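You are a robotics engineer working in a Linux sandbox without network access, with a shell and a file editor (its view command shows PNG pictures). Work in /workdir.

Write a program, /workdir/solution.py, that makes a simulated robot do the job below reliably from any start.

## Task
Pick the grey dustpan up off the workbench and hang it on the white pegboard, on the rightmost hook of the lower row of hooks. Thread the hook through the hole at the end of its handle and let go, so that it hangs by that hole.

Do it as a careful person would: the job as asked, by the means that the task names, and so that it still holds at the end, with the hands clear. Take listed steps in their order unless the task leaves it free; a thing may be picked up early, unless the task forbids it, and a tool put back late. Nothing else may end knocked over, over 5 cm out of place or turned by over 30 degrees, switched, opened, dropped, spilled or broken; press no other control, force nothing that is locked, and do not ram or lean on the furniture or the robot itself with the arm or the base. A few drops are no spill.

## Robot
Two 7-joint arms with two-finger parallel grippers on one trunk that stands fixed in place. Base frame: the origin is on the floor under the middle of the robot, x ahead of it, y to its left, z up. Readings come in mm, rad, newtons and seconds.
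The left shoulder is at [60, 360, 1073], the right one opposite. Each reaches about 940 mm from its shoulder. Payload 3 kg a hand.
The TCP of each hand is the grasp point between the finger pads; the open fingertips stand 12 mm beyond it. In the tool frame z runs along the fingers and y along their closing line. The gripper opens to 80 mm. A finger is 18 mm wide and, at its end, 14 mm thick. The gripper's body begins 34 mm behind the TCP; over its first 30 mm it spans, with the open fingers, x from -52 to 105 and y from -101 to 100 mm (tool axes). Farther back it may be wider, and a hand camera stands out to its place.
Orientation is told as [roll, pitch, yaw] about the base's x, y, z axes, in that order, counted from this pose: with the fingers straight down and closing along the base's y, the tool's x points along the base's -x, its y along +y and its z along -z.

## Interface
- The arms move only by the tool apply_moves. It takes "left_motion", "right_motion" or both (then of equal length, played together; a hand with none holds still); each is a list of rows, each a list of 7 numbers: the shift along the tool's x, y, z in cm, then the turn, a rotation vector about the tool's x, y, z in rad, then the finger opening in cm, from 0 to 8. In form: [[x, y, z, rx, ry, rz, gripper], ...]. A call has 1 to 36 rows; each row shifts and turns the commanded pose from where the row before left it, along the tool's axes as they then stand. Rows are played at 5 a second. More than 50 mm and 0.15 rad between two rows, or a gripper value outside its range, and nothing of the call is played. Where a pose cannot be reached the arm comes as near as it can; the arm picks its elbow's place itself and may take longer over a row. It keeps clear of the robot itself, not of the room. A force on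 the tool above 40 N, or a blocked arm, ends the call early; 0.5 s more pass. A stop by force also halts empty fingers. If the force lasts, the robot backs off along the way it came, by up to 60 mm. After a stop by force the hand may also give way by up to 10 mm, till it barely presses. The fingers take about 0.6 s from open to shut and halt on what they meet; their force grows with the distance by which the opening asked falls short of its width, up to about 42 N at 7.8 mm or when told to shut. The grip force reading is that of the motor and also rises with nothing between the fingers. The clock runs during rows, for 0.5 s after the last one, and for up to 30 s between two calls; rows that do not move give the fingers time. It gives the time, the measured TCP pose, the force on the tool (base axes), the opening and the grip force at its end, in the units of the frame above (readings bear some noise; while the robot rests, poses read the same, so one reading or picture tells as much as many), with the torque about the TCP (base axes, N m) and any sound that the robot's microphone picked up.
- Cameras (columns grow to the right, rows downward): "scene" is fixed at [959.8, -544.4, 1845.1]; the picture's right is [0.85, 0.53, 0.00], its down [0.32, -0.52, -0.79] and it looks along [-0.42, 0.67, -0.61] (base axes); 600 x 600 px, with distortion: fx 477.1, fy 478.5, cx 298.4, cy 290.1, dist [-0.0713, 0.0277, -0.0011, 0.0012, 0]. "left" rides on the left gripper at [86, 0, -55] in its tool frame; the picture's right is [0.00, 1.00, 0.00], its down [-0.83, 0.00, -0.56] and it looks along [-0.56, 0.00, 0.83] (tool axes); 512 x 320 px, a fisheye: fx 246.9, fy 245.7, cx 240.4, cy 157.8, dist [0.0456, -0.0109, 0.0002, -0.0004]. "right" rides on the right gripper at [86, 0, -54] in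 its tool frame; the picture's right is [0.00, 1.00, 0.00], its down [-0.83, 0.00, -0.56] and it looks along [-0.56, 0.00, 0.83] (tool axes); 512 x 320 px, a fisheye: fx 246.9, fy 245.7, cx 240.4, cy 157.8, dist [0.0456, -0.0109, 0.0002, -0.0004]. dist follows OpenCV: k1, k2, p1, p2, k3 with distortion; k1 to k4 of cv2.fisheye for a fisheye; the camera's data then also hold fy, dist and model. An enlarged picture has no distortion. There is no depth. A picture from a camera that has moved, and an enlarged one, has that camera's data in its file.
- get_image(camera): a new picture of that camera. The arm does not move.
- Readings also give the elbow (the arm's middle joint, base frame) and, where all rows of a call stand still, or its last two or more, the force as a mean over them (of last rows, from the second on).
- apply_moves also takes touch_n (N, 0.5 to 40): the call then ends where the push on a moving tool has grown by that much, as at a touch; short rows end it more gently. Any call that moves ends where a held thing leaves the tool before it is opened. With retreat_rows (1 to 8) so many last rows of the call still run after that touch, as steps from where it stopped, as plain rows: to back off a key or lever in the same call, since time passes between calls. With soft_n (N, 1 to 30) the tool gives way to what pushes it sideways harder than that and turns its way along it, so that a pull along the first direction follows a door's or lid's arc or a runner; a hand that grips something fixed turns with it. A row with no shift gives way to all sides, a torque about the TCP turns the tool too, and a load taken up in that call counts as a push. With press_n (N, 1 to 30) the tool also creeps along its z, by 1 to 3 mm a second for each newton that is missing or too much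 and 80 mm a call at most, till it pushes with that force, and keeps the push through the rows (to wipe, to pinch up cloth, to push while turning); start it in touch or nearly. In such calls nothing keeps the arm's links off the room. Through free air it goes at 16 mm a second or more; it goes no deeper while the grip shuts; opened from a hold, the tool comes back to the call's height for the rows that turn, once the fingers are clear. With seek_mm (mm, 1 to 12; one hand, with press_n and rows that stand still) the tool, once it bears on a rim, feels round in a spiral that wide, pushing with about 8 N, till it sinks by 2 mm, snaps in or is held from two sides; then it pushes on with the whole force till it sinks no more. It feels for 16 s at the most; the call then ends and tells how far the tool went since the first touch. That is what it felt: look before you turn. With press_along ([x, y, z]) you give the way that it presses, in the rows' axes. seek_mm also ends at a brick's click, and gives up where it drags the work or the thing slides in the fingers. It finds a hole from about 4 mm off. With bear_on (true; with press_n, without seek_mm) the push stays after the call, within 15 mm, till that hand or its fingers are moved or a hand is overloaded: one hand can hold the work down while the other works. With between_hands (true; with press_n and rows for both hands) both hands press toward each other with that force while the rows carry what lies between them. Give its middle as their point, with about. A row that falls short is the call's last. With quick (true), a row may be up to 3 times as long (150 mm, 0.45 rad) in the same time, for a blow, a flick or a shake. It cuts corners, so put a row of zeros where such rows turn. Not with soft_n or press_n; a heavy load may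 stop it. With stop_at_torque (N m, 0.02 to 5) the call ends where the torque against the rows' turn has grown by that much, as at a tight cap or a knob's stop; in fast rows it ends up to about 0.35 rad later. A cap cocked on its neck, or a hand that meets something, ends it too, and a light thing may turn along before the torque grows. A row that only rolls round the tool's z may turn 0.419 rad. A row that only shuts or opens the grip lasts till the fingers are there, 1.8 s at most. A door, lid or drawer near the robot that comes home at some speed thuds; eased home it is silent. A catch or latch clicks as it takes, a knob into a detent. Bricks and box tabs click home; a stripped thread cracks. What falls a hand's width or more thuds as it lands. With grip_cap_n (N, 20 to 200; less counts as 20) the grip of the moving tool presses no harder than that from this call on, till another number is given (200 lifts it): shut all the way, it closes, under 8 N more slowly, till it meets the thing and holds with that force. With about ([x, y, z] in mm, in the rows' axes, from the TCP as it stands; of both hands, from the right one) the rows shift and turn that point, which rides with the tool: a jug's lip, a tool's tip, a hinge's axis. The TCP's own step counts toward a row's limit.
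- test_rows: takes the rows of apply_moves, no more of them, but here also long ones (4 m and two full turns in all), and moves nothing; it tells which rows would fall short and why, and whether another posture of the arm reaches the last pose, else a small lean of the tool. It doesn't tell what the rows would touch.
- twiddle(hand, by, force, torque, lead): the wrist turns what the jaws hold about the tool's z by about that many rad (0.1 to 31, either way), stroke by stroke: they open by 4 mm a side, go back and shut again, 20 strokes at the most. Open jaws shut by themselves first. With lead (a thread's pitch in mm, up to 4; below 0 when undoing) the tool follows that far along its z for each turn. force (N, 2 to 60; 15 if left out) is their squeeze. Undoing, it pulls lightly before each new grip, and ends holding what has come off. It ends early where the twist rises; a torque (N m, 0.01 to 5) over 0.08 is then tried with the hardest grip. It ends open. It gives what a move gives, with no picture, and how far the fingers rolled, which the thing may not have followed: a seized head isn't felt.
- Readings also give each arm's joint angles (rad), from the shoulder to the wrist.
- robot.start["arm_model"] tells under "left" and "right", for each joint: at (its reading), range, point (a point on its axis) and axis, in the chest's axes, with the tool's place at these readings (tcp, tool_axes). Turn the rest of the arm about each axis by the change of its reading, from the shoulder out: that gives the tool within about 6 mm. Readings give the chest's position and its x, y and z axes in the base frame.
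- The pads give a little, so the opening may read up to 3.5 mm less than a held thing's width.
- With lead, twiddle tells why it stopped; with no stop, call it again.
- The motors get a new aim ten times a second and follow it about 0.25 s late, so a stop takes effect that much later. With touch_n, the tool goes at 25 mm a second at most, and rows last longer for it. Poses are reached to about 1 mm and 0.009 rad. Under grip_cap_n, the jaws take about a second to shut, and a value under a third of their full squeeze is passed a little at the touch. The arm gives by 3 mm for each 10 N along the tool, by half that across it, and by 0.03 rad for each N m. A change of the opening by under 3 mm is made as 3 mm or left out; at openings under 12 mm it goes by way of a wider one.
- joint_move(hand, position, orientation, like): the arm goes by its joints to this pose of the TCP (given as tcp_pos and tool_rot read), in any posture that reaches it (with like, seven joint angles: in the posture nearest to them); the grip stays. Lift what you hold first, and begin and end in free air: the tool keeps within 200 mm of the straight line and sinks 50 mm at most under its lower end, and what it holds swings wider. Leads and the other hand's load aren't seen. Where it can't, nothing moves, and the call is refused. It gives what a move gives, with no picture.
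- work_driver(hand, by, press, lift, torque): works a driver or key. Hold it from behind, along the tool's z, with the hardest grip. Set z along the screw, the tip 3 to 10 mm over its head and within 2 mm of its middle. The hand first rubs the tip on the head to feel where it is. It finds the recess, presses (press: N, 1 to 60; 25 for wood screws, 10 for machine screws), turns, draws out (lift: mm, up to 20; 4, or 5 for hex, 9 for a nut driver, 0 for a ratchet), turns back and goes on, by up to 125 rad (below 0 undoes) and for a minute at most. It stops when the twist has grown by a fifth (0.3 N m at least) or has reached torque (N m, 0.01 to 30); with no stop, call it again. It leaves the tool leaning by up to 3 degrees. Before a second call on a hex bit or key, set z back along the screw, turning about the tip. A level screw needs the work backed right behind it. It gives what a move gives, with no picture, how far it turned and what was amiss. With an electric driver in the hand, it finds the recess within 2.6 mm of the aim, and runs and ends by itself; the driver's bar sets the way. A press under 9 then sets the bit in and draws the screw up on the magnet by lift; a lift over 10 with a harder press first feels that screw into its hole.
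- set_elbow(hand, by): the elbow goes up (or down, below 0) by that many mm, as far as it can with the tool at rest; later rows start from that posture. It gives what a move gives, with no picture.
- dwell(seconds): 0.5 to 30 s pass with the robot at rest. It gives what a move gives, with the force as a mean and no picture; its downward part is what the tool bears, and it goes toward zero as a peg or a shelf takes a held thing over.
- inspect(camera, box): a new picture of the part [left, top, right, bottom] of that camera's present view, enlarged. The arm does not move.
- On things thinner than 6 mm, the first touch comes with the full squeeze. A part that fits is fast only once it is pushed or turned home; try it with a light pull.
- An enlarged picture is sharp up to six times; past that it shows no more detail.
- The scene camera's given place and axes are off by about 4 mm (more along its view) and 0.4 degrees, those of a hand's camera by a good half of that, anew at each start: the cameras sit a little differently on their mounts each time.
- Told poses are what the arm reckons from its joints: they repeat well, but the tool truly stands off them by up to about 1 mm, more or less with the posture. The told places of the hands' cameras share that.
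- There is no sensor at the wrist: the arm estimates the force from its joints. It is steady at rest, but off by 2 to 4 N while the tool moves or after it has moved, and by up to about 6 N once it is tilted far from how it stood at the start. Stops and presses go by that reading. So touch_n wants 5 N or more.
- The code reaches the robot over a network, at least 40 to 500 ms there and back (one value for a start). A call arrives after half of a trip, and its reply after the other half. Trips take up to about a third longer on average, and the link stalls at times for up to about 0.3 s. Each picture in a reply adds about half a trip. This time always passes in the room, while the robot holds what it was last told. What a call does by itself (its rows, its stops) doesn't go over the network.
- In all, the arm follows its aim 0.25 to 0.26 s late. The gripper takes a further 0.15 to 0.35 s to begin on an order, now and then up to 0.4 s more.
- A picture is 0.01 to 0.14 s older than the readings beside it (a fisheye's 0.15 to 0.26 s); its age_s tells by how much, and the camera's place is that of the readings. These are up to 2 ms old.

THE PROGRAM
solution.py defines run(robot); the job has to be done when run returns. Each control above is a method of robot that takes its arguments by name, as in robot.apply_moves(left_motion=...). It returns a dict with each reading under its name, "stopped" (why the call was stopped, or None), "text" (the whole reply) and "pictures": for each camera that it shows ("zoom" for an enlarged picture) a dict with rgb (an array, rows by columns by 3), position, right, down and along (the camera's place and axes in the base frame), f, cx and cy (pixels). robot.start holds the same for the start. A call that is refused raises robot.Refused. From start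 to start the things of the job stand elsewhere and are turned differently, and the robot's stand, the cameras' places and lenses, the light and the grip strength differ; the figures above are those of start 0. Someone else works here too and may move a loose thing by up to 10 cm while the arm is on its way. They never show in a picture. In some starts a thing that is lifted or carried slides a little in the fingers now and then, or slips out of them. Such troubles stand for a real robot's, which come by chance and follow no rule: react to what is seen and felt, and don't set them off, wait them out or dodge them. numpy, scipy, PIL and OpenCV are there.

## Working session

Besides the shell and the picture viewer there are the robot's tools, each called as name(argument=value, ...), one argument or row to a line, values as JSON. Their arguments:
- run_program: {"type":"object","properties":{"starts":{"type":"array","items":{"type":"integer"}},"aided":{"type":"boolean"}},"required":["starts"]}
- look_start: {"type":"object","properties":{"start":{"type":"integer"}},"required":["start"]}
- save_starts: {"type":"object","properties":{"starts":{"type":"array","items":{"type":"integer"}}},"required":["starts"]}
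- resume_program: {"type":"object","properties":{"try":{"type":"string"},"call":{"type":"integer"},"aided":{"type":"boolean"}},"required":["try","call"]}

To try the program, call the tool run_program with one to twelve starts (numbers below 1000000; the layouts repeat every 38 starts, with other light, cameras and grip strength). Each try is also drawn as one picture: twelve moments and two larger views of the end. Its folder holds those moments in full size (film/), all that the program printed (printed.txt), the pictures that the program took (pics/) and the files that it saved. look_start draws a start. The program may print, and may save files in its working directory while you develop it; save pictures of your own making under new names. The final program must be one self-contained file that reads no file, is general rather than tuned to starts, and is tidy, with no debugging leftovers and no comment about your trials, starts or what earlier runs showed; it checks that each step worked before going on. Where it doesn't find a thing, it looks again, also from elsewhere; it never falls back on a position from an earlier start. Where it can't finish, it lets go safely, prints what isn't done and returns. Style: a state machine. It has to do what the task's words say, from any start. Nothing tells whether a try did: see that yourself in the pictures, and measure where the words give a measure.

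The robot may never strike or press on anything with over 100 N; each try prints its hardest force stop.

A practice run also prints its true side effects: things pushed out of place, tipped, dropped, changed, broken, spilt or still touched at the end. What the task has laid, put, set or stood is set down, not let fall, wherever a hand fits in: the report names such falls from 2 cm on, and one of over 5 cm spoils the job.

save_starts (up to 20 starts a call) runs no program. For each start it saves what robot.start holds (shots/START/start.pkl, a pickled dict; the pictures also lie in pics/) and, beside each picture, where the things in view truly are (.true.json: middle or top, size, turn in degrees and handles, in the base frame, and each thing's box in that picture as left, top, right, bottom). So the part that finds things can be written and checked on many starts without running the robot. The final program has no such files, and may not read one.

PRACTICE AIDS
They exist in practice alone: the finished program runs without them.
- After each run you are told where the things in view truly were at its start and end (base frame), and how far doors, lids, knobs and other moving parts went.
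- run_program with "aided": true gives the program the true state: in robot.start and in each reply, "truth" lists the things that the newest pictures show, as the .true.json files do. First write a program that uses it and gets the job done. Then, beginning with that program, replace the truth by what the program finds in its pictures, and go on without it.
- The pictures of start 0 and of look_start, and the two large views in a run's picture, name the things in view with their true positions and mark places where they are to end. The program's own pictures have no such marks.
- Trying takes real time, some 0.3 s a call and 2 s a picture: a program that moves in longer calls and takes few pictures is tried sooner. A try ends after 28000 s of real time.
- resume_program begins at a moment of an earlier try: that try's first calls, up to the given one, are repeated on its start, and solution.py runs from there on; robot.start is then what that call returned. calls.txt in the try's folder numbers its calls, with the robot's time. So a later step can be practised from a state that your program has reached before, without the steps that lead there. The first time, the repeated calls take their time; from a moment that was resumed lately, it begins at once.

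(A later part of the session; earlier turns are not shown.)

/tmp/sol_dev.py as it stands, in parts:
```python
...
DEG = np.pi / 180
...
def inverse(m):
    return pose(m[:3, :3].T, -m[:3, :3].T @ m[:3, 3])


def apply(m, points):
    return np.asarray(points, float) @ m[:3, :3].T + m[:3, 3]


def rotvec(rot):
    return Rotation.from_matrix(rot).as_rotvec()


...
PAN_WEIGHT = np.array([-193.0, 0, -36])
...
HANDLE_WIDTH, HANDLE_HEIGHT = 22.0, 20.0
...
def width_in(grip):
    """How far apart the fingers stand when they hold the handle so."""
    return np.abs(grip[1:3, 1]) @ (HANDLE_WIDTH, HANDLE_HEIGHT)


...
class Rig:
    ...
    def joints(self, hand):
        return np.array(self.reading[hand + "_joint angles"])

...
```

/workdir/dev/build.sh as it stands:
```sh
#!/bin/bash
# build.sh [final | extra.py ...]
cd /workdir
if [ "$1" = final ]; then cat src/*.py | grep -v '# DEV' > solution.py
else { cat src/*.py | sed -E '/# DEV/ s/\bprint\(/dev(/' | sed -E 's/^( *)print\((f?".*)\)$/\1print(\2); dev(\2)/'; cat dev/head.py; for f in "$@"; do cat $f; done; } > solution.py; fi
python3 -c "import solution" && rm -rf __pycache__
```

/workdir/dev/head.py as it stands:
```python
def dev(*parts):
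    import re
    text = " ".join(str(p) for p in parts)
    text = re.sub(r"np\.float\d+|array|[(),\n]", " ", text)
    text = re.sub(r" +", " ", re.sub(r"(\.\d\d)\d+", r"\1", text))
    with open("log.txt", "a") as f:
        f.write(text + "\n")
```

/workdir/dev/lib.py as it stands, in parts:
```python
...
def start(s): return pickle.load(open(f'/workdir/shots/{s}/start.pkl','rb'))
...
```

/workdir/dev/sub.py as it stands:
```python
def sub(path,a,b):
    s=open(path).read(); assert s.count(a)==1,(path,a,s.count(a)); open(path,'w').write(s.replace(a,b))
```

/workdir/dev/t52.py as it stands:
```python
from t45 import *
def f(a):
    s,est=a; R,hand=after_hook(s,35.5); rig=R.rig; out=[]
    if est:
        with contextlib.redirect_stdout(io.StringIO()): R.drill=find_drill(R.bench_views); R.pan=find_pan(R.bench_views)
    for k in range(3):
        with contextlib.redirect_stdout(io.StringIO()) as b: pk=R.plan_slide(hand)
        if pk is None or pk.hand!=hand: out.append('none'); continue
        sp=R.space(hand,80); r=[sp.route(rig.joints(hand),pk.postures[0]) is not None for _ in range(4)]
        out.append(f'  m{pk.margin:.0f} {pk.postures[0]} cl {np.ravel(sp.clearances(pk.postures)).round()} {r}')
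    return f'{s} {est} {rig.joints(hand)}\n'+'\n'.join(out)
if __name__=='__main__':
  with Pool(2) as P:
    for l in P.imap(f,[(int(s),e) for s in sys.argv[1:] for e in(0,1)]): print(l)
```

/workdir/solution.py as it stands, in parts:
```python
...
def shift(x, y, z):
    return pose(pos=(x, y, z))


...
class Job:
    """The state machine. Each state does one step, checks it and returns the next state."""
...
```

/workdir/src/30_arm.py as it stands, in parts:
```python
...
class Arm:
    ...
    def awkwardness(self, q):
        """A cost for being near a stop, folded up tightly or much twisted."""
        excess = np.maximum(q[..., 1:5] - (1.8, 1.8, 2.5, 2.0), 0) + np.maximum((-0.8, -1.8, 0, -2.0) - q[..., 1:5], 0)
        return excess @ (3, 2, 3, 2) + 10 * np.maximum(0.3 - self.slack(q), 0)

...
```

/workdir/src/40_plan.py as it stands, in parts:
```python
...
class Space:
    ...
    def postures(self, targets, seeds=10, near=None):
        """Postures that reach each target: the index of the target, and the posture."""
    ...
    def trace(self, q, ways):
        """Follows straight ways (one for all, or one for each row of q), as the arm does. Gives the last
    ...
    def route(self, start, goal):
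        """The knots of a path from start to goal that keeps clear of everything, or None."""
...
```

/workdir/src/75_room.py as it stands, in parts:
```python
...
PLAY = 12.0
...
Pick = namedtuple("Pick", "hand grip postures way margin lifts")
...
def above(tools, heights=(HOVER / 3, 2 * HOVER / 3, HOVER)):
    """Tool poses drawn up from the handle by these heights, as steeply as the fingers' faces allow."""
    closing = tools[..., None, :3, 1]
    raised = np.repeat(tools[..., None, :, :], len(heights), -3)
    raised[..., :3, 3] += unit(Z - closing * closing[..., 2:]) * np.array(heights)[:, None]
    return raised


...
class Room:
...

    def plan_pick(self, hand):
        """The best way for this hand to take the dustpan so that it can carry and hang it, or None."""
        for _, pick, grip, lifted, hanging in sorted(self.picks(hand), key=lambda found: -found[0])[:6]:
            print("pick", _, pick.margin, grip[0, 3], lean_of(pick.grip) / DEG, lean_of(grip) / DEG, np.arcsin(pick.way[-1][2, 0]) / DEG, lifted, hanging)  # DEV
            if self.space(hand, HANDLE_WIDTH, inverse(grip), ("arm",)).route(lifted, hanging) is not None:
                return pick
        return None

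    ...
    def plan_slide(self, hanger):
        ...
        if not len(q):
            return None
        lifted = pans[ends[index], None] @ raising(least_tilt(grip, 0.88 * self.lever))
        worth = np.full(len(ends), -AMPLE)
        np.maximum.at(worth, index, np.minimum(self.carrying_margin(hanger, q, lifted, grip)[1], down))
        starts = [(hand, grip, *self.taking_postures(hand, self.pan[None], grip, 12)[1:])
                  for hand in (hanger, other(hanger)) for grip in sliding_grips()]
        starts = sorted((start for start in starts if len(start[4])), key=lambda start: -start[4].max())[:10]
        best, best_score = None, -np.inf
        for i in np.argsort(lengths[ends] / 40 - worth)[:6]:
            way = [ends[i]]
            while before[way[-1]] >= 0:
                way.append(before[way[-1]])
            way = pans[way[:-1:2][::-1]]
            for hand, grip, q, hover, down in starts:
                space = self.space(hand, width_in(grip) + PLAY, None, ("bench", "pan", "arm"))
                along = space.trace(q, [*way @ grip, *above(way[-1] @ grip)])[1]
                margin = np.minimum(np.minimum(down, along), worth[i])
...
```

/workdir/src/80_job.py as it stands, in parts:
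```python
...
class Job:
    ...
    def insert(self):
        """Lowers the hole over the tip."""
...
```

```bash
cd /workdir && cat dev/sub.py dev/t27.py dev/sum.py && cp -r src /tmp/src_bak1 && python3 - <<'E'
import sys; sys.path.insert(0,'dev')
from sub import sub
p='src/75_room.py'
sub(p,'''    def plan_pick(self, hand):
''','''    def accessible(self, pick):
        """Whether the hand has a free way from where it is to over the handle."""
        space = self.space(pick.hand, 80, None, ("arm",))
        return space.route(self.rig.joints(pick.hand), pick.postures[0]) is not None

    def plan_pick(self, hand):
''')
sub(p,'''            if self.space(hand, HANDLE_WIDTH, inverse(grip), ("arm",)).route(lifted, hanging) is not None:
                return pick
''','''            space = self.space(hand, HANDLE_WIDTH, inverse(grip), ("arm",))
            if self.accessible(pick) and space.route(lifted, hanging) is not None:
                return pick
''')
s=open(p).read()
a=s.index("        best, best_score = None, -np.inf\n")
s=s[:a]+'''        options = {}
        for rank, i in enumerate(np.argsort(lengths[ends] / 40 - worth)[:6]):
            way = [ends[i]]
            while before[way[-1]] >= 0:
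                way.append(before[way[-1]])
            way = pans[way[:-1:2][::-1]]
            for number, (hand, grip, q, hover, down) in enumerate(starts):
                space = self.space(hand, width_in(grip) + PLAY, None, ("bench", "pan", "arm"))
                along = space.trace(q, [*way @ grip, *above(way[-1] @ grip)])[1]
                margin = np.minimum(np.minimum(down, along), worth[i])
                score = margin + 0.2 * (worth[i] - rank) - 0.7 * space.arm.awkwardness(hover)
                row = score.argmax()
                if margin[row] > 0 and score[row] > options.get(number, [-np.inf])[0]:
                    pick = Pick(hand, grip, hover[[row]], inverse(self.pan) @ way, margin[row], False)
                    options[number] = score[row], pick
        ranked = sorted(options.values(), key=lambda option: -option[0])
        best = next((pick for _, pick in ranked if self.accessible(pick)), None)  # DEV
        print("slide", (before >= 0).sum(), worth.max(), best and (best.hand, best.margin, best.grip[:3], apply(best.way[-1], PAN_WEIGHT) - PAN_WEIGHT, rotvec(best.way[-1][:3, :3]) / DEG))  # DEV
        return best  # DEV
        return next((pick for _, pick in ranked if self.accessible(pick)), None)
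'''
open(p,'w').write(s)
E
dev/build.sh; cat dev/env.py; cd dev; OMP_NUM_THREADS=1 timeout 560 python3 t52.py 36 8
```

```text
def sub(path,a,b):
    s=open(path).read(); assert s.count(a)==1,(path,a,s.count(a)); open(path,'w').write(s.replace(a,b))
from env import *
import io,contextlib,types
from multiprocessing import Pool
cv2.setNumThreads(1)
def mk(s,F):
    st=lib.start(s); rig=Rig(types.SimpleNamespace(start=st)); R=Room(rig); R.hook,R.drill,R.pan,_=true_frames(s); R.pan=R.pan@shift(1.5,0,0); R.board=R.hook@shift(75,83,-292); R.lever=4*F
    R.bench_views=[rig.view(c,st['pictures'][c]) for c in('scene',*HANDS)]
    return R,min(HANDS,key=lambda h:np.linalg.norm(rig.arms[h].shoulder-R.hook[:3,3]))
def f(a):
    s,F=a; R,hand=mk(s,F)
    with contextlib.redirect_stdout(io.StringIO()) as b:
        t=time.time(); p=R.plan_pick(hand); t1=time.time()
        if p is None or p.margin<8:
            sl=R.plan_slide(hand)
            if sl: R.pan=R.pan@sl.way[-1]; R.plan_pick(hand)
    import re
    return f'{s} F{F} {t1-t:.0f}s {time.time()-t1:.0f}s '+re.sub(r'(\.\d)\d+',r'\1',re.sub(r'np.float\d+|array|[\n(),\[\]]',' ',b.getvalue())).replace('   ',' ').replace('  ',' ').replace('  ',' ')
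if __name__=='__main__':
  with Pool(2) as P:
    for l in P.imap(f,[(int(s),F) for s in sys.argv[1:] for F in(20,36)]): print(l)
import sys,re,glob,numpy as np
for d in sorted(glob.glob(f'/workdir/runs/{sys.argv[1]}_start*'),key=lambda d:int(d.split('start')[-1])):
    L=open(d+'/log.txt').read(); num=lambda s:[float(x) for x in re.findall(r'-?\d+\.?\d*(?:e-?\d+)?',s)]
    g=lambda pat:[num(x) for x in re.findall(pat,L,re.M)]
    st=re.findall(r'^== (\w+)',L,re.M); rep={s:st.count(s) for s in st if st.count(s)>1}
    F=g(r'^squeeze(.*)'); hk=g(r'^hook \[(.*?)\]'); pk=g(r'^pick(.*)'); held=g(r'^held(.*)'); sg=g(r'^sight \[(.*?)\]'); mv=g(r'^ hook moved(.*)'); ly=g(r'^lying(.*)'); md=g(r'^moved(.*)')
    ins=g(r'== insert.*\nheld.*\n.*hole(.*)'); th=g(r'== thread.*\nheld.*\n.*hole(.*)'); le=g(r'lean (\S+)'); tr=g(r'^transport \[(.*?)\]'); hg=g(r'^hanging \[(.*?)\]'); dr=g(r'^drill(.*)')
    print(d.split('start')[-1],f'F{F[-1][1]:.0f}' if F else '','dr',max([x[0] for x in dr] or [0]),'hk',len(hk[-1]) if hk else 0,min(hk[-1]) if hk else 0,'mg',round(pk[-1][1]) if pk else '','ly',round(min([(x[0]+x[1])/2+x[2] for x in ly] or [0]),2),'mv',round(max([x[0] for x in md] or [0])),'held',min([x[0] for x in held] or [0]),'lean',[round(le[i][0]) for i in(0,-1)] if le else '','tr',min(tr[-1]) if tr else '','sg',[x[0] for x in sg],'hm',round(max([np.linalg.norm(x) for x in mv] or [0]),1),'ins',ins[-1][:3] if ins else '','thF',round(np.linalg.norm(th[-1][3:6])) if th else '','hang',[max(x) for x in hg],rep,'stops',L.count('stopped:'),'ref',L.count('refused'),'OK' if 'Done:' in L else 'FAIL')
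import glob,sys,pickle,json,time
_src=''.join(open(f).read() for f in sorted(glob.glob('/workdir/src/*.py')))
exec(compile(_src,'/workdir/solution_all.py','exec'))
sys.path.insert(0,'/workdir/dev')
import lib
np.set_printoptions(precision=2,suppress=True,linewidth=170)
def true_frames(s,T=None):
    T=T or lib.truth(s); o,B=lib.roomframe(T); room=pose(B.T,o)
    hook=room@shift(11,-26.7,1401); drill=room@shift(432,-319,880)
    d=T['dustpan']; c=np.array(d['centre']); pan=pose(pos=(c[0],c[1],932))@turn(Z,d['yaw']*DEG+np.pi)@shift(155.5,0,0)
    return hook,drill,pan,room
def V(path): return View(lib.loadpic(path))
def show(items,cols,w,out='/workdir/dev/a.jpg'):
    I=[]
    for it in items:
        v=it[0]; k=w/v.size[0]; im=cv2.resize(np.clip(v.rgb[...,::-1],0,255).astype(np.uint8),None,fx=k,fy=k,interpolation=cv2.INTER_AREA if k<1 else cv2.INTER_CUBIC)
        for e in it[1:]:
            if isinstance(e,str): cv2.putText(im,e,(3,14),0,.5,(0,255,255),1); continue
            if isinstance(e,tuple):
                m,n,s=drawn(e[0],v,e[1]); P=m[s]; col=e[2] if len(e)>2 else (0,0,255)
            else: P=e; col=(0,255,0)
            for p in P:
                if np.abs(p).max()<5000: cv2.circle(im,tuple(int(x) for x in((p+.5)*k-.5)*16),18,col,-1,cv2.LINE_AA,4)
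        I.append(im)
    rows=[]
    for k in range(0,len(I),cols):
        r=I[k:k+cols]; h=max(i.shape[0] for i in r); r=np.hstack([np.pad(i,((0,h-i.shape[0]),(0,0),(0,0))) for i in r]); rows.append(np.pad(r,((0,0),(0,cols*w-r.shape[1]),(0,0))))
    cv2.imwrite(out,np.vstack(rows),[1,88])
def zooms(run): return sorted(glob.glob(f'/workdir/runs/{run}/pics/*_zoom.png'))
def start_views(s):
    st=lib.start(s); cov={}
    for h in HANDS:
        c,r,_=Arm(st,h).shape(np.array(st[h+'_joint angles']),np.vstack([HAND_BALLS[:-1],finger_balls(80)])); cov[h]=np.c_[c[0],r]
    cov=np.vstack(list(cov.values()))
    return [View(st['pictures'][c],cov) for c in('scene','left','right')]
def err(a,b):
    r=inverse(a)@b; return np.r_[r[:3,3],np.degrees(np.arctan2(r[1,0],r[0,0]))]
36 0 [-0.8   0.5   1.28  1.77 -0.52 -0.47 -3.12]
  m8 [ 0.89 -1.4  -0.95  2.85 -1.1   1.61 -1.34] cl [ 41.  58.  69. 200.] [True, True, True, True]
  m6 [ 0.27 -0.85 -0.56  2.88 -0.66  1.04 -1.78] cl [ 38.  30.  68. 200.] [True, True, True, True]
none
36 1 [-0.8   0.5   1.28  1.77 -0.52 -0.47 -3.12]
  m11 [ 0.8  -1.33 -1.05  2.77 -0.83  1.52 -1.5 ] cl [ 29.  31.  69. 200.] [True, True, True, True]
  m9 [ 0.59 -1.07 -0.91  2.8  -0.63  1.31 -1.7 ] cl [ 29.  31.  69. 200.] [True, True, True, True]
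  m5 [ 0.4  -0.96 -0.69  2.88 -0.79  1.15 -1.67] cl [ 47.  36.  71. 200.] [True, True, True, True]
8 0 [-1.11  0.68  1.48  1.78 -0.91 -0.38 -2.93]
  m13 [-0.96 -0.57 -0.02  2.74  0.33  1.39  0.59] cl [ 44.  80.  71. 200.] [False, True, True, True]
  m12 [-1.14 -0.57  0.15  2.73  0.4   1.42 -2.63] cl [ 44.  75.  71. 200.] [False, True, True, True]
  m11 [-0.82 -0.57 -0.16  2.74  0.27  1.37 -2.49] cl [ 44.  75.  71. 200.] [True, True, True, True]
8 1 [ 2.01 -0.75 -1.56  1.84 -0.71 -0.35 -3.2 ]
  m14 [-1.43 -0.61  0.41  2.72  0.5   1.48 -2.76] cl [ 42.  72.  71. 200.] [True, True, True, True]
  m15 [-1.14 -0.57  0.14  2.74  0.39  1.42  0.51] cl [ 42.  77.  71. 200.] [True, True, True, True]
  m13 [-1.28 -0.58  0.27  2.73  0.44  1.45 -2.69] cl [ 42.  72.  71. 200.] [True, True, True, True]
```

```bash
cd /workdir && cat dev/head.py dev/x_moved.py; cat > dev/x_err.py <<'E'

_insert = Job.insert
def insert(self):
    out = _insert(self)
    if self.visits[self.insert] == 1:
        k = int(abs(self.rig.robot.start["left_tcp_pos"][0]) * 10) % 4
        e = [(0, 0, 3), (0, 0, -3), (0, 2.5, -1.5), (2.5, 0, 0)][k]
        dev("ERR", e)
        self.room.hook = self.room.hook @ shift(*e)
    return out
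Job.insert = insert
E
dev/build.sh dev/x_err.py; tail -25 solution.py
```

```text
def dev(*parts):
    import re
    text = " ".join(str(p) for p in parts)
    text = re.sub(r"np\.float\d+|array|[(),\n]", " ", text)
    text = re.sub(r" +", " ", re.sub(r"(\.\d\d)\d+", r"\1", text))
    with open("log.txt", "a") as f:
        f.write(text + "\n")


_plan, _find = Job.plan, find_pan
_blind = [0]


def plan(self):
    if self.visits[self.plan] == 1:
        rng = np.random.default_rng(int(self.rig.robot.start["pictures"]["scene"]["rgb"].sum()))
        for _ in range(8):
            true = self.room.pan
            a = rng.uniform(0, 6.28)
            self.room.pan = shift(*(rng.uniform(50, 100) * np.array([np.cos(a), np.sin(a), 0]))) @ true @ shift(-160, 0, 0) @ turn(Z, rng.uniform(-.25, .25)) @ shift(160, 0, 0)
            pick = self.room.plan_pick(self.hanger)
            if pick and pick.margin > ENOUGH:
                break
            self.room.pan = true
        _blind[0] = int(rng.choice([0, 0, 2, 4]))
        dev("fake", gap(true, self.room.pan), _blind)
    return _plan(self)


def find_pan(views):
    found = _find(views)
    dev("found", None if found is None else found[:3, 3])
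    if _blind[0]:
        _blind[0] -= 1
        return None
    return found


Job.plan = plan


def run(robot):
    np.set_printoptions(precision=2, suppress=True, linewidth=170)  # DEV
    Job(robot).run()


def dev(*parts):
    import re
    text = " ".join(str(p) for p in parts)
    text = re.sub(r"np\.float\d+|array|[(),\n]", " ", text)
    text = re.sub(r" +", " ", re.sub(r"(\.\d\d)\d+", r"\1", text))
    with open("log.txt", "a") as f:
        f.write(text + "\n")

_insert = Job.insert
def insert(self):
    out = _insert(self)
    if self.visits[self.insert] == 1:
        k = int(abs(self.rig.robot.start["left_tcp_pos"][0]) * 10) % 4
        e = [(0, 0, 3), (0, 0, -3), (0, 2.5, -1.5), (2.5, 0, 0)][k]
        dev("ERR", e)
        self.room.hook = self.room.hook @ shift(*e)
    return out
Job.insert = insert
```

run_program(
  starts=[131,1,2,3,5,17],
)

```text
start 131: the program ran to its end; ended at 157 s after 119 calls; force stops 0; side effects: none; picture: runs/041_start131/film.png
truly, at the start (base frame, mm): dustpan middle [339.0, -386.0, 912.0], turned 113.0 degrees; bottom right pegboard hook top [869.0, -118.0, 1403.0], turned -90.0 degrees; borer switch middle [500.0, -528.0, 1200.0], turned to -12.0 degrees (shut -12.0, open 12.0)
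truly, at the end (base frame, mm): dustpan middle [848.0, -142.0, 1243.0], turned -155.0 degrees; bottom right pegboard hook top [869.0, -118.0, 1403.0], turned -90.0 degrees; borer feed lever middle [513.0, -633.0, 1298.0], turned to -0.0 degrees (shut 0.0, open 80.0); borer switch middle [500.0, -528.0, 1200.0], turned to -12.0 degrees (shut -12.0, open 12.0); borer spindle middle [550.0, -550.0, 1110.0], slid to -0.0 (shut 0.0, open 55.0); fifty millimetre screws drawer middle [480.0, 765.0, 1286.0], slid to 0.0 (shut 0.0, open 125.0); nuts drawer middle [365.0, 765.0, 1224.0], slid to 0.0 (shut 0.0, open 125.0)
truly, parts that move: borer switch turns from -12 (shut) to 12 (open) degrees: -12 at the start, -12 to -12 on the way, -12 at the end; first aid cabinet door turns from 0 (shut) to 105 (open) degrees: 0 at the start, 0 to 0 on the way, 0 at the end; forty millimetre screws drawer slides from 0 (shut) to 125 (open) mm: 0 at the start, 0 to 0 on the way, 0 at the end; fifty millimetre screws drawer slides from 0 (shut) to 125 (open) mm: 0 at the start, 0 to 0 on the way, 0 at the end; nuts drawer slides from 0 (shut) to 125 (open) mm: 0 at the start, 0 to 0 on the way, 0 at the end; borer feed lever turns from 0 (shut) to 80 (open) degrees: -0 at the start, -0 to -0 on the way, -0 at the end; borer spindle slides from 0 (shut) to 55 (open) mm: -0 at the start, -0 to -0 on the way, -0 at the end
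Done: the dustpan hangs by its hole on the rightmost hook of the lower row.

start 1: the program ran to its end; ended at 172 s after 128 calls; force stops 0; side effects: none; picture: runs/041_start1/film.png
truly, at the start (base frame, mm): dustpan middle [470.0, -2.0, 912.0], turned -99.0 degrees; bottom right pegboard hook top [663.0, 566.0, 1403.0], turned -45.0 degrees; borer feed lever middle [775.0, -50.0, 1298.0], turned to -0.0 degrees (shut 0.0, open 80.0); borer switch middle [692.0, 16.0, 1200.0], turned to -12.0 degrees (shut -12.0, open 12.0)
truly, at the end (base frame, mm): dustpan middle [666.0, 535.0, 1243.0], turned -105.0 degrees; bottom right pegboard hook top [663.0, 566.0, 1403.0], turned -45.0 degrees; cloth tape reel middle [528.0, 712.0, 1232.0], turned -45.0 degrees
truly, parts that move: borer feed lever turns from 0 (shut) to 80 (open) degrees: -0 at the start, -0 to -0 on the way, -0 at the end; borer switch turns from -12 (shut) to 12 (open) degrees: -12 at the start, -12 to -12 on the way, -12 at the end; borer spindle slides from 0 (shut) to 55 (open) mm: -0 at the start, -0 to -0 on the way, -0 at the end
thread: the dustpan met something at the hook
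Done: the dustpan hangs by its hole on the rightmost hook of the lower row.

start 2: the program ran to its end; ended at 144 s after 106 calls; force stops 0; side effects: none; picture: runs/041_start2/film.png
truly, at the start (base frame, mm): dustpan middle [429.0, -149.0, 912.0], turned -144.0 degrees; bottom right pegboard hook top [627.0, 390.0, 1403.0], turned -45.0 degrees; cloth tape reel middle [493.0, 535.0, 1232.0], turned -45.0 degrees; cork block middle [394.0, 634.0, 1223.0], turned -38.0 degrees; borer switch middle [656.0, -161.0, 1200.0], turned to -12.0 degrees (shut -12.0, open 12.0); masking tape reel middle [302.0, 726.0, 1226.0], turned -45.0 degrees
truly, at the end (base frame, mm): dustpan middle [629.0, 357.0, 1244.0], turned -108.0 degrees; bottom right pegboard hook top [627.0, 390.0, 1403.0], turned -45.0 degrees; cloth tape reel middle [493.0, 535.0, 1232.0], turned -45.0 degrees; cork block middle [394.0, 634.0, 1223.0], turned -38.0 degrees; masking tape reel middle [302.0, 726.0, 1226.0], turned -45.0 degrees
truly, parts that move: borer switch turns from -12 (shut) to 12 (open) degrees: -12 at the start, -12 to -12 on the way, -12 at the end; borer feed lever turns from 0 (shut) to 80 (open) degrees: -0 at the start, -0 to -0 on the way, -0 at the end; borer spindle slides from 0 (shut) to 55 (open) mm: -0 at the start, -0 to -0 on the way, -0 at the end
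Done: the dustpan hangs by its hole on the rightmost hook of the lower row.

start 3: the program ran to its end; ended at 137 s after 112 calls; force stops 0; side effects: none; picture: runs/041_start3/film.png
truly, at the start (base frame, mm): dustpan middle [554.0, 43.0, 912.0], turned -164.0 degrees; bottom right pegboard hook top [698.0, 531.0, 1403.0], turned -45.0 degrees; borer feed lever middle [810.0, -85.0, 1298.0], turned to -0.0 degrees (shut 0.0, open 80.0); borer switch middle [727.0, -20.0, 1200.0], turned to -12.0 degrees (shut -12.0, open 12.0)
truly, at the end (base frame, mm): dustpan middle [703.0, 500.0, 1243.0], turned -106.0 degrees; bottom right pegboard hook top [698.0, 531.0, 1403.0], turned -45.0 degrees; cloth tape reel middle [564.0, 677.0, 1232.0], turned -45.0 degrees
truly, parts that move: borer feed lever turns from 0 (shut) to 80 (open) degrees: -0 at the start, -0 to -0 on the way, -0 at the end; borer switch turns from -12 (shut) to 12 (open) degrees: -12 at the start, -12 to -12 on the way, -12 at the end; borer spindle slides from 0 (shut) to 55 (open) mm: -0 at the start, -0 to -0 on the way, -0 at the end
Done: the dustpan hangs by its hole on the rightmost hook of the lower row.

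start 5: the program ran to its end; ended at 151 s after 113 calls; force stops 0; side effects: none; picture: runs/041_start5/film.png
truly, at the start (base frame, mm): dustpan middle [511.0, -99.0, 912.0], turned 173.0 degrees; bottom right pegboard hook top [663.0, 566.0, 1403.0], turned -45.0 degrees; borer feed lever middle [775.0, -50.0, 1298.0], turned to -0.0 degrees (shut 0.0, open 80.0); borer switch middle [692.0, 16.0, 1200.0], turned to -12.0 degrees (shut -12.0, open 12.0)
truly, at the end (base frame, mm): dustpan middle [665.0, 534.0, 1244.0], turned -109.0 degrees; bottom right pegboard hook top [663.0, 566.0, 1403.0], turned -45.0 degrees; cloth tape reel middle [528.0, 712.0, 1232.0], turned -45.0 degrees
truly, parts that move: borer feed lever turns from 0 (shut) to 80 (open) degrees: -0 at the start, -0 to -0 on the way, -0 at the end; borer switch turns from -12 (shut) to 12 (open) degrees: -12 at the start, -12 to -12 on the way, -12 at the end; borer spindle slides from 0 (shut) to 55 (open) mm: -0 at the start, -0 to -0 on the way, -0 at the end
Done: the dustpan hangs by its hole on the rightmost hook of the lower row.

start 17: the program ran to its end; ended at 266 s after 177 calls; force stops 0; side effects: none; picture: runs/041_start17/film.png
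truly, at the start (base frame, mm): dustpan middle [339.0, -386.0, 912.0], turned 113.0 degrees; bottom right pegboard hook top [869.0, -118.0, 1403.0], turned -90.0 degrees; borer switch middle [500.0, -528.0, 1200.0], turned to -12.0 degrees (shut -12.0, open 12.0); borer feed lever middle [513.0, -633.0, 1298.0], turned to -0.0 degrees (shut 0.0, open 80.0)
truly, at the end (base frame, mm): dustpan middle [848.0, -143.0, 1243.0], turned -154.0 degrees; bottom right pegboard hook top [869.0, -118.0, 1403.0], turned -90.0 degrees; borer feed lever middle [513.0, -633.0, 1298.0], turned to -0.0 degrees (shut 0.0, open 80.0); borer switch middle [500.0, -528.0, 1200.0], turned to -12.0 degrees (shut -12.0, open 12.0); first aid cabinet door middle [251.0, 706.0, 1650.0], turned to 0.0 degrees (shut 0.0, open 105.0); forty millimetre wood screw middle [375.0, 745.0, 1278.0], turned 93.0 degrees; thirty millimetre wood screw middle [269.0, 749.0, 1277.0], turned 115.0 degrees; thirty millimetre wood screw middle [279.0, 758.0, 1277.0], turned -69.0 degrees; forty millimetre screws drawer middle [365.0, 765.0, 1286.0], slid to 0.0 (shut 0.0, open 125.0); thirty millimetre screws drawer middle [250.0, 765.0, 1286.0], slid to 0.0 (shut 0.0, open 125.0); borer spindle middle [550.0, -550.0, 1110.0], slid to -0.0 (shut 0.0, open 55.0); hex nut middle [369.0, 747.0, 1214.0], turned 133.0 degrees; fifty millimetre screws drawer middle [480.0, 765.0, 1286.0], slid to 0.0 (shut 0.0, open 125.0); nuts drawer middle [365.0, 765.0, 1224.0], slid to 0.0 (shut 0.0, open 125.0); joining bolts drawer middle [250.0, 765.0, 1224.0], slid to -0.0 (shut 0.0, open 125.0); plinth clip middle [352.0, 722.0, 1156.0], turned 10.0 degrees
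truly, parts that move: borer switch turns from -12 (shut) to 12 (open) degrees: -12 at the start, -12 to -12 on the way, -12 at the end; borer feed lever turns from 0 (shut) to 80 (open) degrees: -0 at the start, -0 to -0 on the way, -0 at the end; first aid cabinet door turns from 0 (shut) to 105 (open) degrees: 0 at the start, 0 to 0 on the way, 0 at the end; forty millimetre screws drawer slides from 0 (shut) to 125 (open) mm: 0 at the start, 0 to 0 on the way, 0 at the end; thirty millimetre screws drawer slides from 0 (shut) to 125 (open) mm: 0 at the start, 0 to 0 on the way, 0 at the end; fifty millimetre screws drawer slides from 0 (shut) to 125 (open) mm: 0 at the start, 0 to 0 on the way, 0 at the end; nuts drawer slides from 0 (shut) to 125 (open) mm: 0 at the start, 0 to 0 on the way, 0 at the end; joining bolts drawer slides from 0 (shut) to 125 (open) mm: -0 at the start, -0 to -0 on the way, -0 at the end
lift: the dustpan slipped out of the fingers
thread: the dustpan met something at the hook
Done: the dustpan hangs by its hole on the rightmost hook of the lower row.
```

```bash
cd /workdir && for s in 131 1 2 3 5 17; do echo "--- $s"; awk '/== align/{p=1} /== let_go/{p=0} p' runs/041_start$s/log.txt | grep -v '^held\|^sight' | cut -c1-200; done
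```

```text
--- 131
== align 114.6
swing 13.84
 grip [-61.45 0.73 -7.78] lean 3.99 hole [ -2.23 -13.99 38.66] F [ 0.81 2.7 -1.7 ] lag [-0.12 0.67 0.15]
 hook moved [0.38 0.88 0.33]
 grip [-61.4 0.73 -7.19] lean 3.98 hole [ -1.95 -12.81 31.86] F [ 0. 2.3 -2.3] lag [-0.82 -0.43 0.37]
 hook moved [-0.08 -0.13 0.03]
== insert 120.7
 grip [-61.8 0.9 -7.44] lean 3.76 hole [ 0.33 -6.26 13.77] F [-0.49 3. -2.1 ] lag [ 0.25 0. -0.59]
ERR 0 0 3 
== thread 124.3
 grip [-61.05 0.08 -8.12] lean 3.45 hole [ 0.39 12.35 -2.15] F [-0.09 5.3 -0.5 ] lag [ 0.91 -0.47 -1.35]
--- 1
== align 112.0
swing 3.0
 grip [-75.43 -0.05 -7.73] lean 19.95 hole [ 1.01 -21.06 35.58] F [-0.21 -2.48 -2.6 ] lag [ 0.96 -0.07 0.37]
 hook moved [ 0.46 -0.57 1.01]
 grip [-75.34 0.44 -8.08] lean 19.93 hole [ 0.02 -17.17 29.83] F [-1.55 -3.11 -2.3 ] lag [-0.81 -0.08 0.12]
 hook moved [0.19 0.31 0.06]
== insert 118.2
 grip [-75.25 0.48 -8.01] lean 19.97 hole [ 0.06 -5.83 13.22] F [-0.35 -4.03 -2.6 ] lag [ 0.05 0.45 -0.37]
ERR 0 0 3 
== thread 122.0
stopped: stopped in row 16 left hand : the force on the tool changed by as much as was asked; the commanded pose now lies on the row's line as far along as the tool got 59.65 0.54
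push [ 0.14 -2.26 0. ] 2 [ 0.67 -4.55 5.81]
thread: the dustpan met something at the hook
== back_out 126.3
 grip [-74.94 0.13 -8.64] lean 21.99 hole [ -0.05 -65.96 56.62] F [-1.77 -4.17 -2.4 ] lag [ 0.37 0.44 -0.53]
== align 133.8
swing 3.0
 grip [-74.8 0.2 -8.49] lean 21.71 hole [ 0.5 -22.23 35.15] F [-0.28 -1.84 -2.5 ] lag [-0.42 -0.35 0.48]
 hook moved [ 0.65 -1.13 -1.51]
 grip [-74.91 0.03 -8.51] lean 21.62 hole [ -0.29 -17.23 29.14] F [-0.28 -3.54 -1.1 ] lag [-0.37 -0.03 -0.18]
 hook moved [-0.32 0.11 -0.54]
== insert 140.2
 grip [-74.88 0.26 -8.45] lean 21.70 hole [-0.13 -5.71 13.76] F [ 0. -3.11 -3.6 ] lag [-0.36 0.44 0.16]
== thread 144.0
 grip [-74.35 0.79 -9.07] lean 21.99 hole [-0.27 14.59 -0.35] F [-2.82 -5.52 -2.7 ] lag [-0.13 0.95 0.22]
--- 2
== align 100.1
swing 3.0
 grip [-75.08 0.57 -7.71] lean 19.82 hole [ -0.47 -21.08 34.32] F [-2.26 1.42 -1.9 ] lag [-0.64 -0.16 -0.89]
 hook moved [-0. 0.54 0.05]
 grip [-75.01 0.59 -7.52] lean 19.68 hole [ 0.13 -16.52 29.13] F [-1.42 -0.84 -2.5 ] lag [-0.16 0.41 -0.24]
 hook moved [ 0.24 -0.34 0.34]
== insert 107.6
 grip [-75.06 0.47 -7.62] lean 19.69 hole [ 0.14 -6.64 14.54] F [-1.84 0.57 -1.8 ] lag [ 0.46 -0.33 0.73]
ERR 0 0 -3 
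== thread 111.6
 grip [-74.97 1.1 -8.59] lean 19.07 hole [ 0.16 11.93 2.1 ] F [-1.56 -0.42 3.1 ] lag [-0.3 -0.32 1.94]
--- 3
== align 100.9
swing 3.0
 grip [-74.46 -0.4 -7.46] lean 20.13 hole [ 0.81 -21.52 34.95] F [-1.63 -0.63 2. ] lag [ 0.28 -0.13 0.04]
 hook moved [0.09 0.99 0.16]
 grip [-74.56 -0.2 -7.46] lean 20.00 hole [ 0.76 -16.53 29.22] F [-2.9 -0.77 2.7 ] lag [ 0.1 0.22 -0.47]
 hook moved [ 0.22 -0.49 0.44]
== insert 106.6
 grip [-74.6 -0.21 -7.5 ] lean 20.22 hole [ 0.21 -6.2 13.7 ] F [-0.99 -1.55 2.1 ] lag [ 0.27 -0.11 0.16]
ERR 2.5 0 0 
== thread 109.9
 grip [-74.06 0.08 -7.93] lean 19.43 hole [-0.6 12.95 -0.35] F [-2.62 -0.49 0.7 ] lag [-0.55 0.51 0.13]
--- 5
== align 113.8
swing 12.91
 grip [-75.93 -1.1 -8.95] lean 19.68 hole [ 0.88 -24.1 32.11] F [-0.14 -0.57 -3.2 ] lag [ 0.29 0.02 -0.46]
 hook moved [0.1 0.1 1.35]
 grip [-75.72 -1.18 -8.71] lean 19.71 hole [ -0.16 -19.23 28.13] F [-0.28 -0.28 -4. ] lag [-0.57 -0.23 0.55]
 hook moved [-0.3 -0.11 -0.06]
== insert 119.6
 grip [-75.47 -1.19 -8.73] lean 19.74 hole [ 1.13 -6.14 13.86] F [ 0.57 0.14 -5.4 ] lag [1.01 0.3 0.28]
ERR 0 0 -3 
== thread 123.2
 grip [-76.13 -0.01 -9.4 ] lean 18.91 hole [-0.19 12.64 1.5 ] F [-3.25 -0.29 -2.3 ] lag [-0.24 0.25 0.73]
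--- 17
== align 195.7
swing 10.09
 grip [-74.79 -0.03 -8.68] lean 16.36 hole [ -0.25 -22.36 34.18] F [-0.4 2.9 -1.9] lag [-0.76 0.18 -0.11]
 hook moved [0.46 0.88 0.27]
 grip [-74.94 -0.31 -8.46] lean 16.29 hole [ 0.35 -18.13 28.85] F [-0.7 2. -1.3] lag [ 0.57 -0.56 -0.09]
 hook moved [-0.02 -0.41 0.37]
== insert 203.0
 grip [-75.32 -0.3 -8.46] lean 16.32 hole [-0.49 -5.38 14.29] F [-0.6 1.6 -1.5] lag [-0.55 0.53 0.36]
ERR 0 0 3 
== thread 207.1
stopped: stopped in row 10 right hand : the force on the tool changed by as much as was asked; the commanded pose now lies on the row's line as far along as the tool got 61.18 0.57
push [-0.5 1.5 0.8] 2 [-0.8 -4.43 6.14]
thread: the dustpan met something at the hook
== back_out 210.6
 grip [-73.97 -0.09 -9.48] lean 18.03 hole [ 1.77 -69.33 58.1 ] F [-0.2 2.6 -3. ] lag [-0.41 -2.44 0.63]
== align 218.4
swing 10.96
 grip [-74.5 -0.16 -9.11] lean 18.12 hole [ 1.69 -22.98 34.26] F [-0.2 1.2 -2.4] lag [ 1.22 -0.82 0.38]
 hook moved [ 0.38 -0.79 -1.77]
 grip [-74.53 -0.33 -9.45] lean 18.20 hole [ -0.62 -16.99 27.8 ] F [-0.1 2.3 -2.2] lag [-0.78 1.28 -1.05]
 hook moved [-0.13 0.52 -0.7 ]
== insert 226.4
 grip [-74.07 -0.45 -9.18] lean 18.22 hole [-0.04 -6.58 13.91] F [-0.6 1.6 -0.9] lag [ 0.04 -0.08 0.7 ]
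== thread 230.6
 grip [-73.79 -0.19 -9.9 ] lean 17.00 hole [-0.55 12.26 0.03] F [-1.1 3.9 -1.4] lag [-0.6 0.59 0.18]
```

```bash
cd /workdir && awk '/== align/{p=1} /== put_back/{p=0} p' runs/039_start131/log.txt | grep -v '^held\|^sight' | cut -c1-220 | head -40; grep -l "met something at the hook" runs/*/printed.txt; grep -n "sight_hook" -A42 src/60_find.py
```

```text
== align 106.1
swing 6.10
 grip [-75.37 1.14 -8.07] lean 3.99 hole [ -1.26 -16.9 38.49] F [-1.09 3.1 -2.9 ] lag [-0.68 -0.37 0.42]
 hook moved [-0.31 1.49 -2.09]
 grip [-75.51 0.8 -8.06] lean 3.94 hole [ -0.33 -14.69 31.35] F [-0.49 2.9 -3. ] lag [ 0.51 -0.7 0.1 ]
 hook moved [-0.32 0.3 -0.78]
== insert 112.8
 grip [-75.59 0.92 -8.09] lean 3.88 hole [ 0.01 -6.35 13.26] F [ 0. 2.2 -1.9] lag [-0.1 -0.12 -0.61]
== thread 116.4
stopped: stopped in row 10 right hand : the force on the tool changed by as much as was asked; the commanded pose now lies on the row's line as far along as the tool got 66.89 0.70
thread: the dustpan met something at the hook
== back_out 119.2
 grip [-75.62 0.96 -8.05] lean 0.22 hole [ 2. -73.2 70.18] F [ 0.11 4.8 -2.4 ] lag [0.51 0.23 0.36]
== align 127.2
swing 5.72
 grip [-75.77 0.55 -7.96] lean -0.61 hole [ -0.6 -19.82 41.37] F [ 0.1 2.5 -3.2] lag [ 0.11 -4.38 2.16]
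 hook moved [ 1.03 -1.29 2.96]
 grip [-75.59 0.66 -8.61] lean -0.53 hole [ -1.13 -17.16 35.42] F [ 0.1 2.6 -3.4] lag [-0.61 -4.24 3.31]
 hook moved [ 0.06 -0.64 0.92]
 grip [-75.59 0.68 -8.72] lean -0.53 hole [ -1.14 -16.56 34.58] F [ 0.1 2.5 -3.4] lag [-0.13 -3.99 2.81]
 hook moved [ 0.15 -0.14 0.34]
== insert 136.0
 grip [-75.79 0.45 -8.47] lean -0.69 hole [ 0.13 -8.04 13.75] F [-0.1 2.5 -2.4] lag [ 0.37 -1.91 -0.03]
== thread 139.6
stopped: stopped in row 3 right hand : the force on the tool changed by as much as was asked; the commanded pose now lies on the row's line as far along as the tool got 85.59 0.82
thread: the dustpan met something at the hook
== back_out 141.0
stopped: None 46.18 0.30
 grip [-75.76 0.34 -8.26] lean -1.82 hole [ -1.13 -15.89 30.13] F [-1.3 1.9 -3.1] lag [-0.4 0. 0. ]
== align 144.3
swing 5.71
 grip [-75.88 0.69 -8.32] lean -1.82 hole [ -0.84 -16.39 30.29] F [-1.5 1.8 -2.8] lag [ 0.5 -2.52 -8.43]
 hook moved [-0.3 0.43 -0.55]
 grip [-75.83 0.86 -8.27] lean -1.88 hole [ -0.57 -16.89 30.94] F [-1.5 1.9 -2.8] lag [ 0.2 -4.74 -0.9 ]
 hook moved [-0.01 0.06 -0.12]
== insert 151.5
 grip [-75.95 0.46 -8.1 ] lean -11.19 hole [ 0.57 -17.8 23. ] F [-0.3 2.2 -2.5] lag [-0.21 -3.7 -0.06]
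 grip [-75.87 0.53 -8. ] lean -11.11 hole [ 0.64 -17.7 22.9 ] F [ 0. 2.3 -2.4] lag [-0.21 -3.69 0.04]
insert: the hook's tip did not enter the hole
== back_out 159.4
runs/028_start85/printed.txt
runs/028_start87/printed.txt
runs/039_start131/printed.txt
runs/041_start1/printed.txt
runs/041_start17/printed.txt
395:def sight_hook(hook, view, pan, reach):
396-    """The hook's frame as it shows past the held dustpan, within reach of where it was, or None."""
397-    view = past_handle(view, pan)
398-    start = best_shift(HOOK_OUTLINE, view, hook, reach, 0.3, (-reach / 4, 0, reach / 4)) @ view.pose[:3, :3]
399-
400-    def frames(values):
401-        return [pose(pos=view.pose[:3, :3] @ (start + values)) @ hook]
402-
403-    values, shares = fit_outline(HOOK_OUTLINE, [view], frames, (1, 1, 0.5), (0.5, 0.4, 0.3, 0.3))
404-    print("sight", shares, start, values)  # DEV
405-    return frames(values)[0] if shares[0] > 0.2 else None
```

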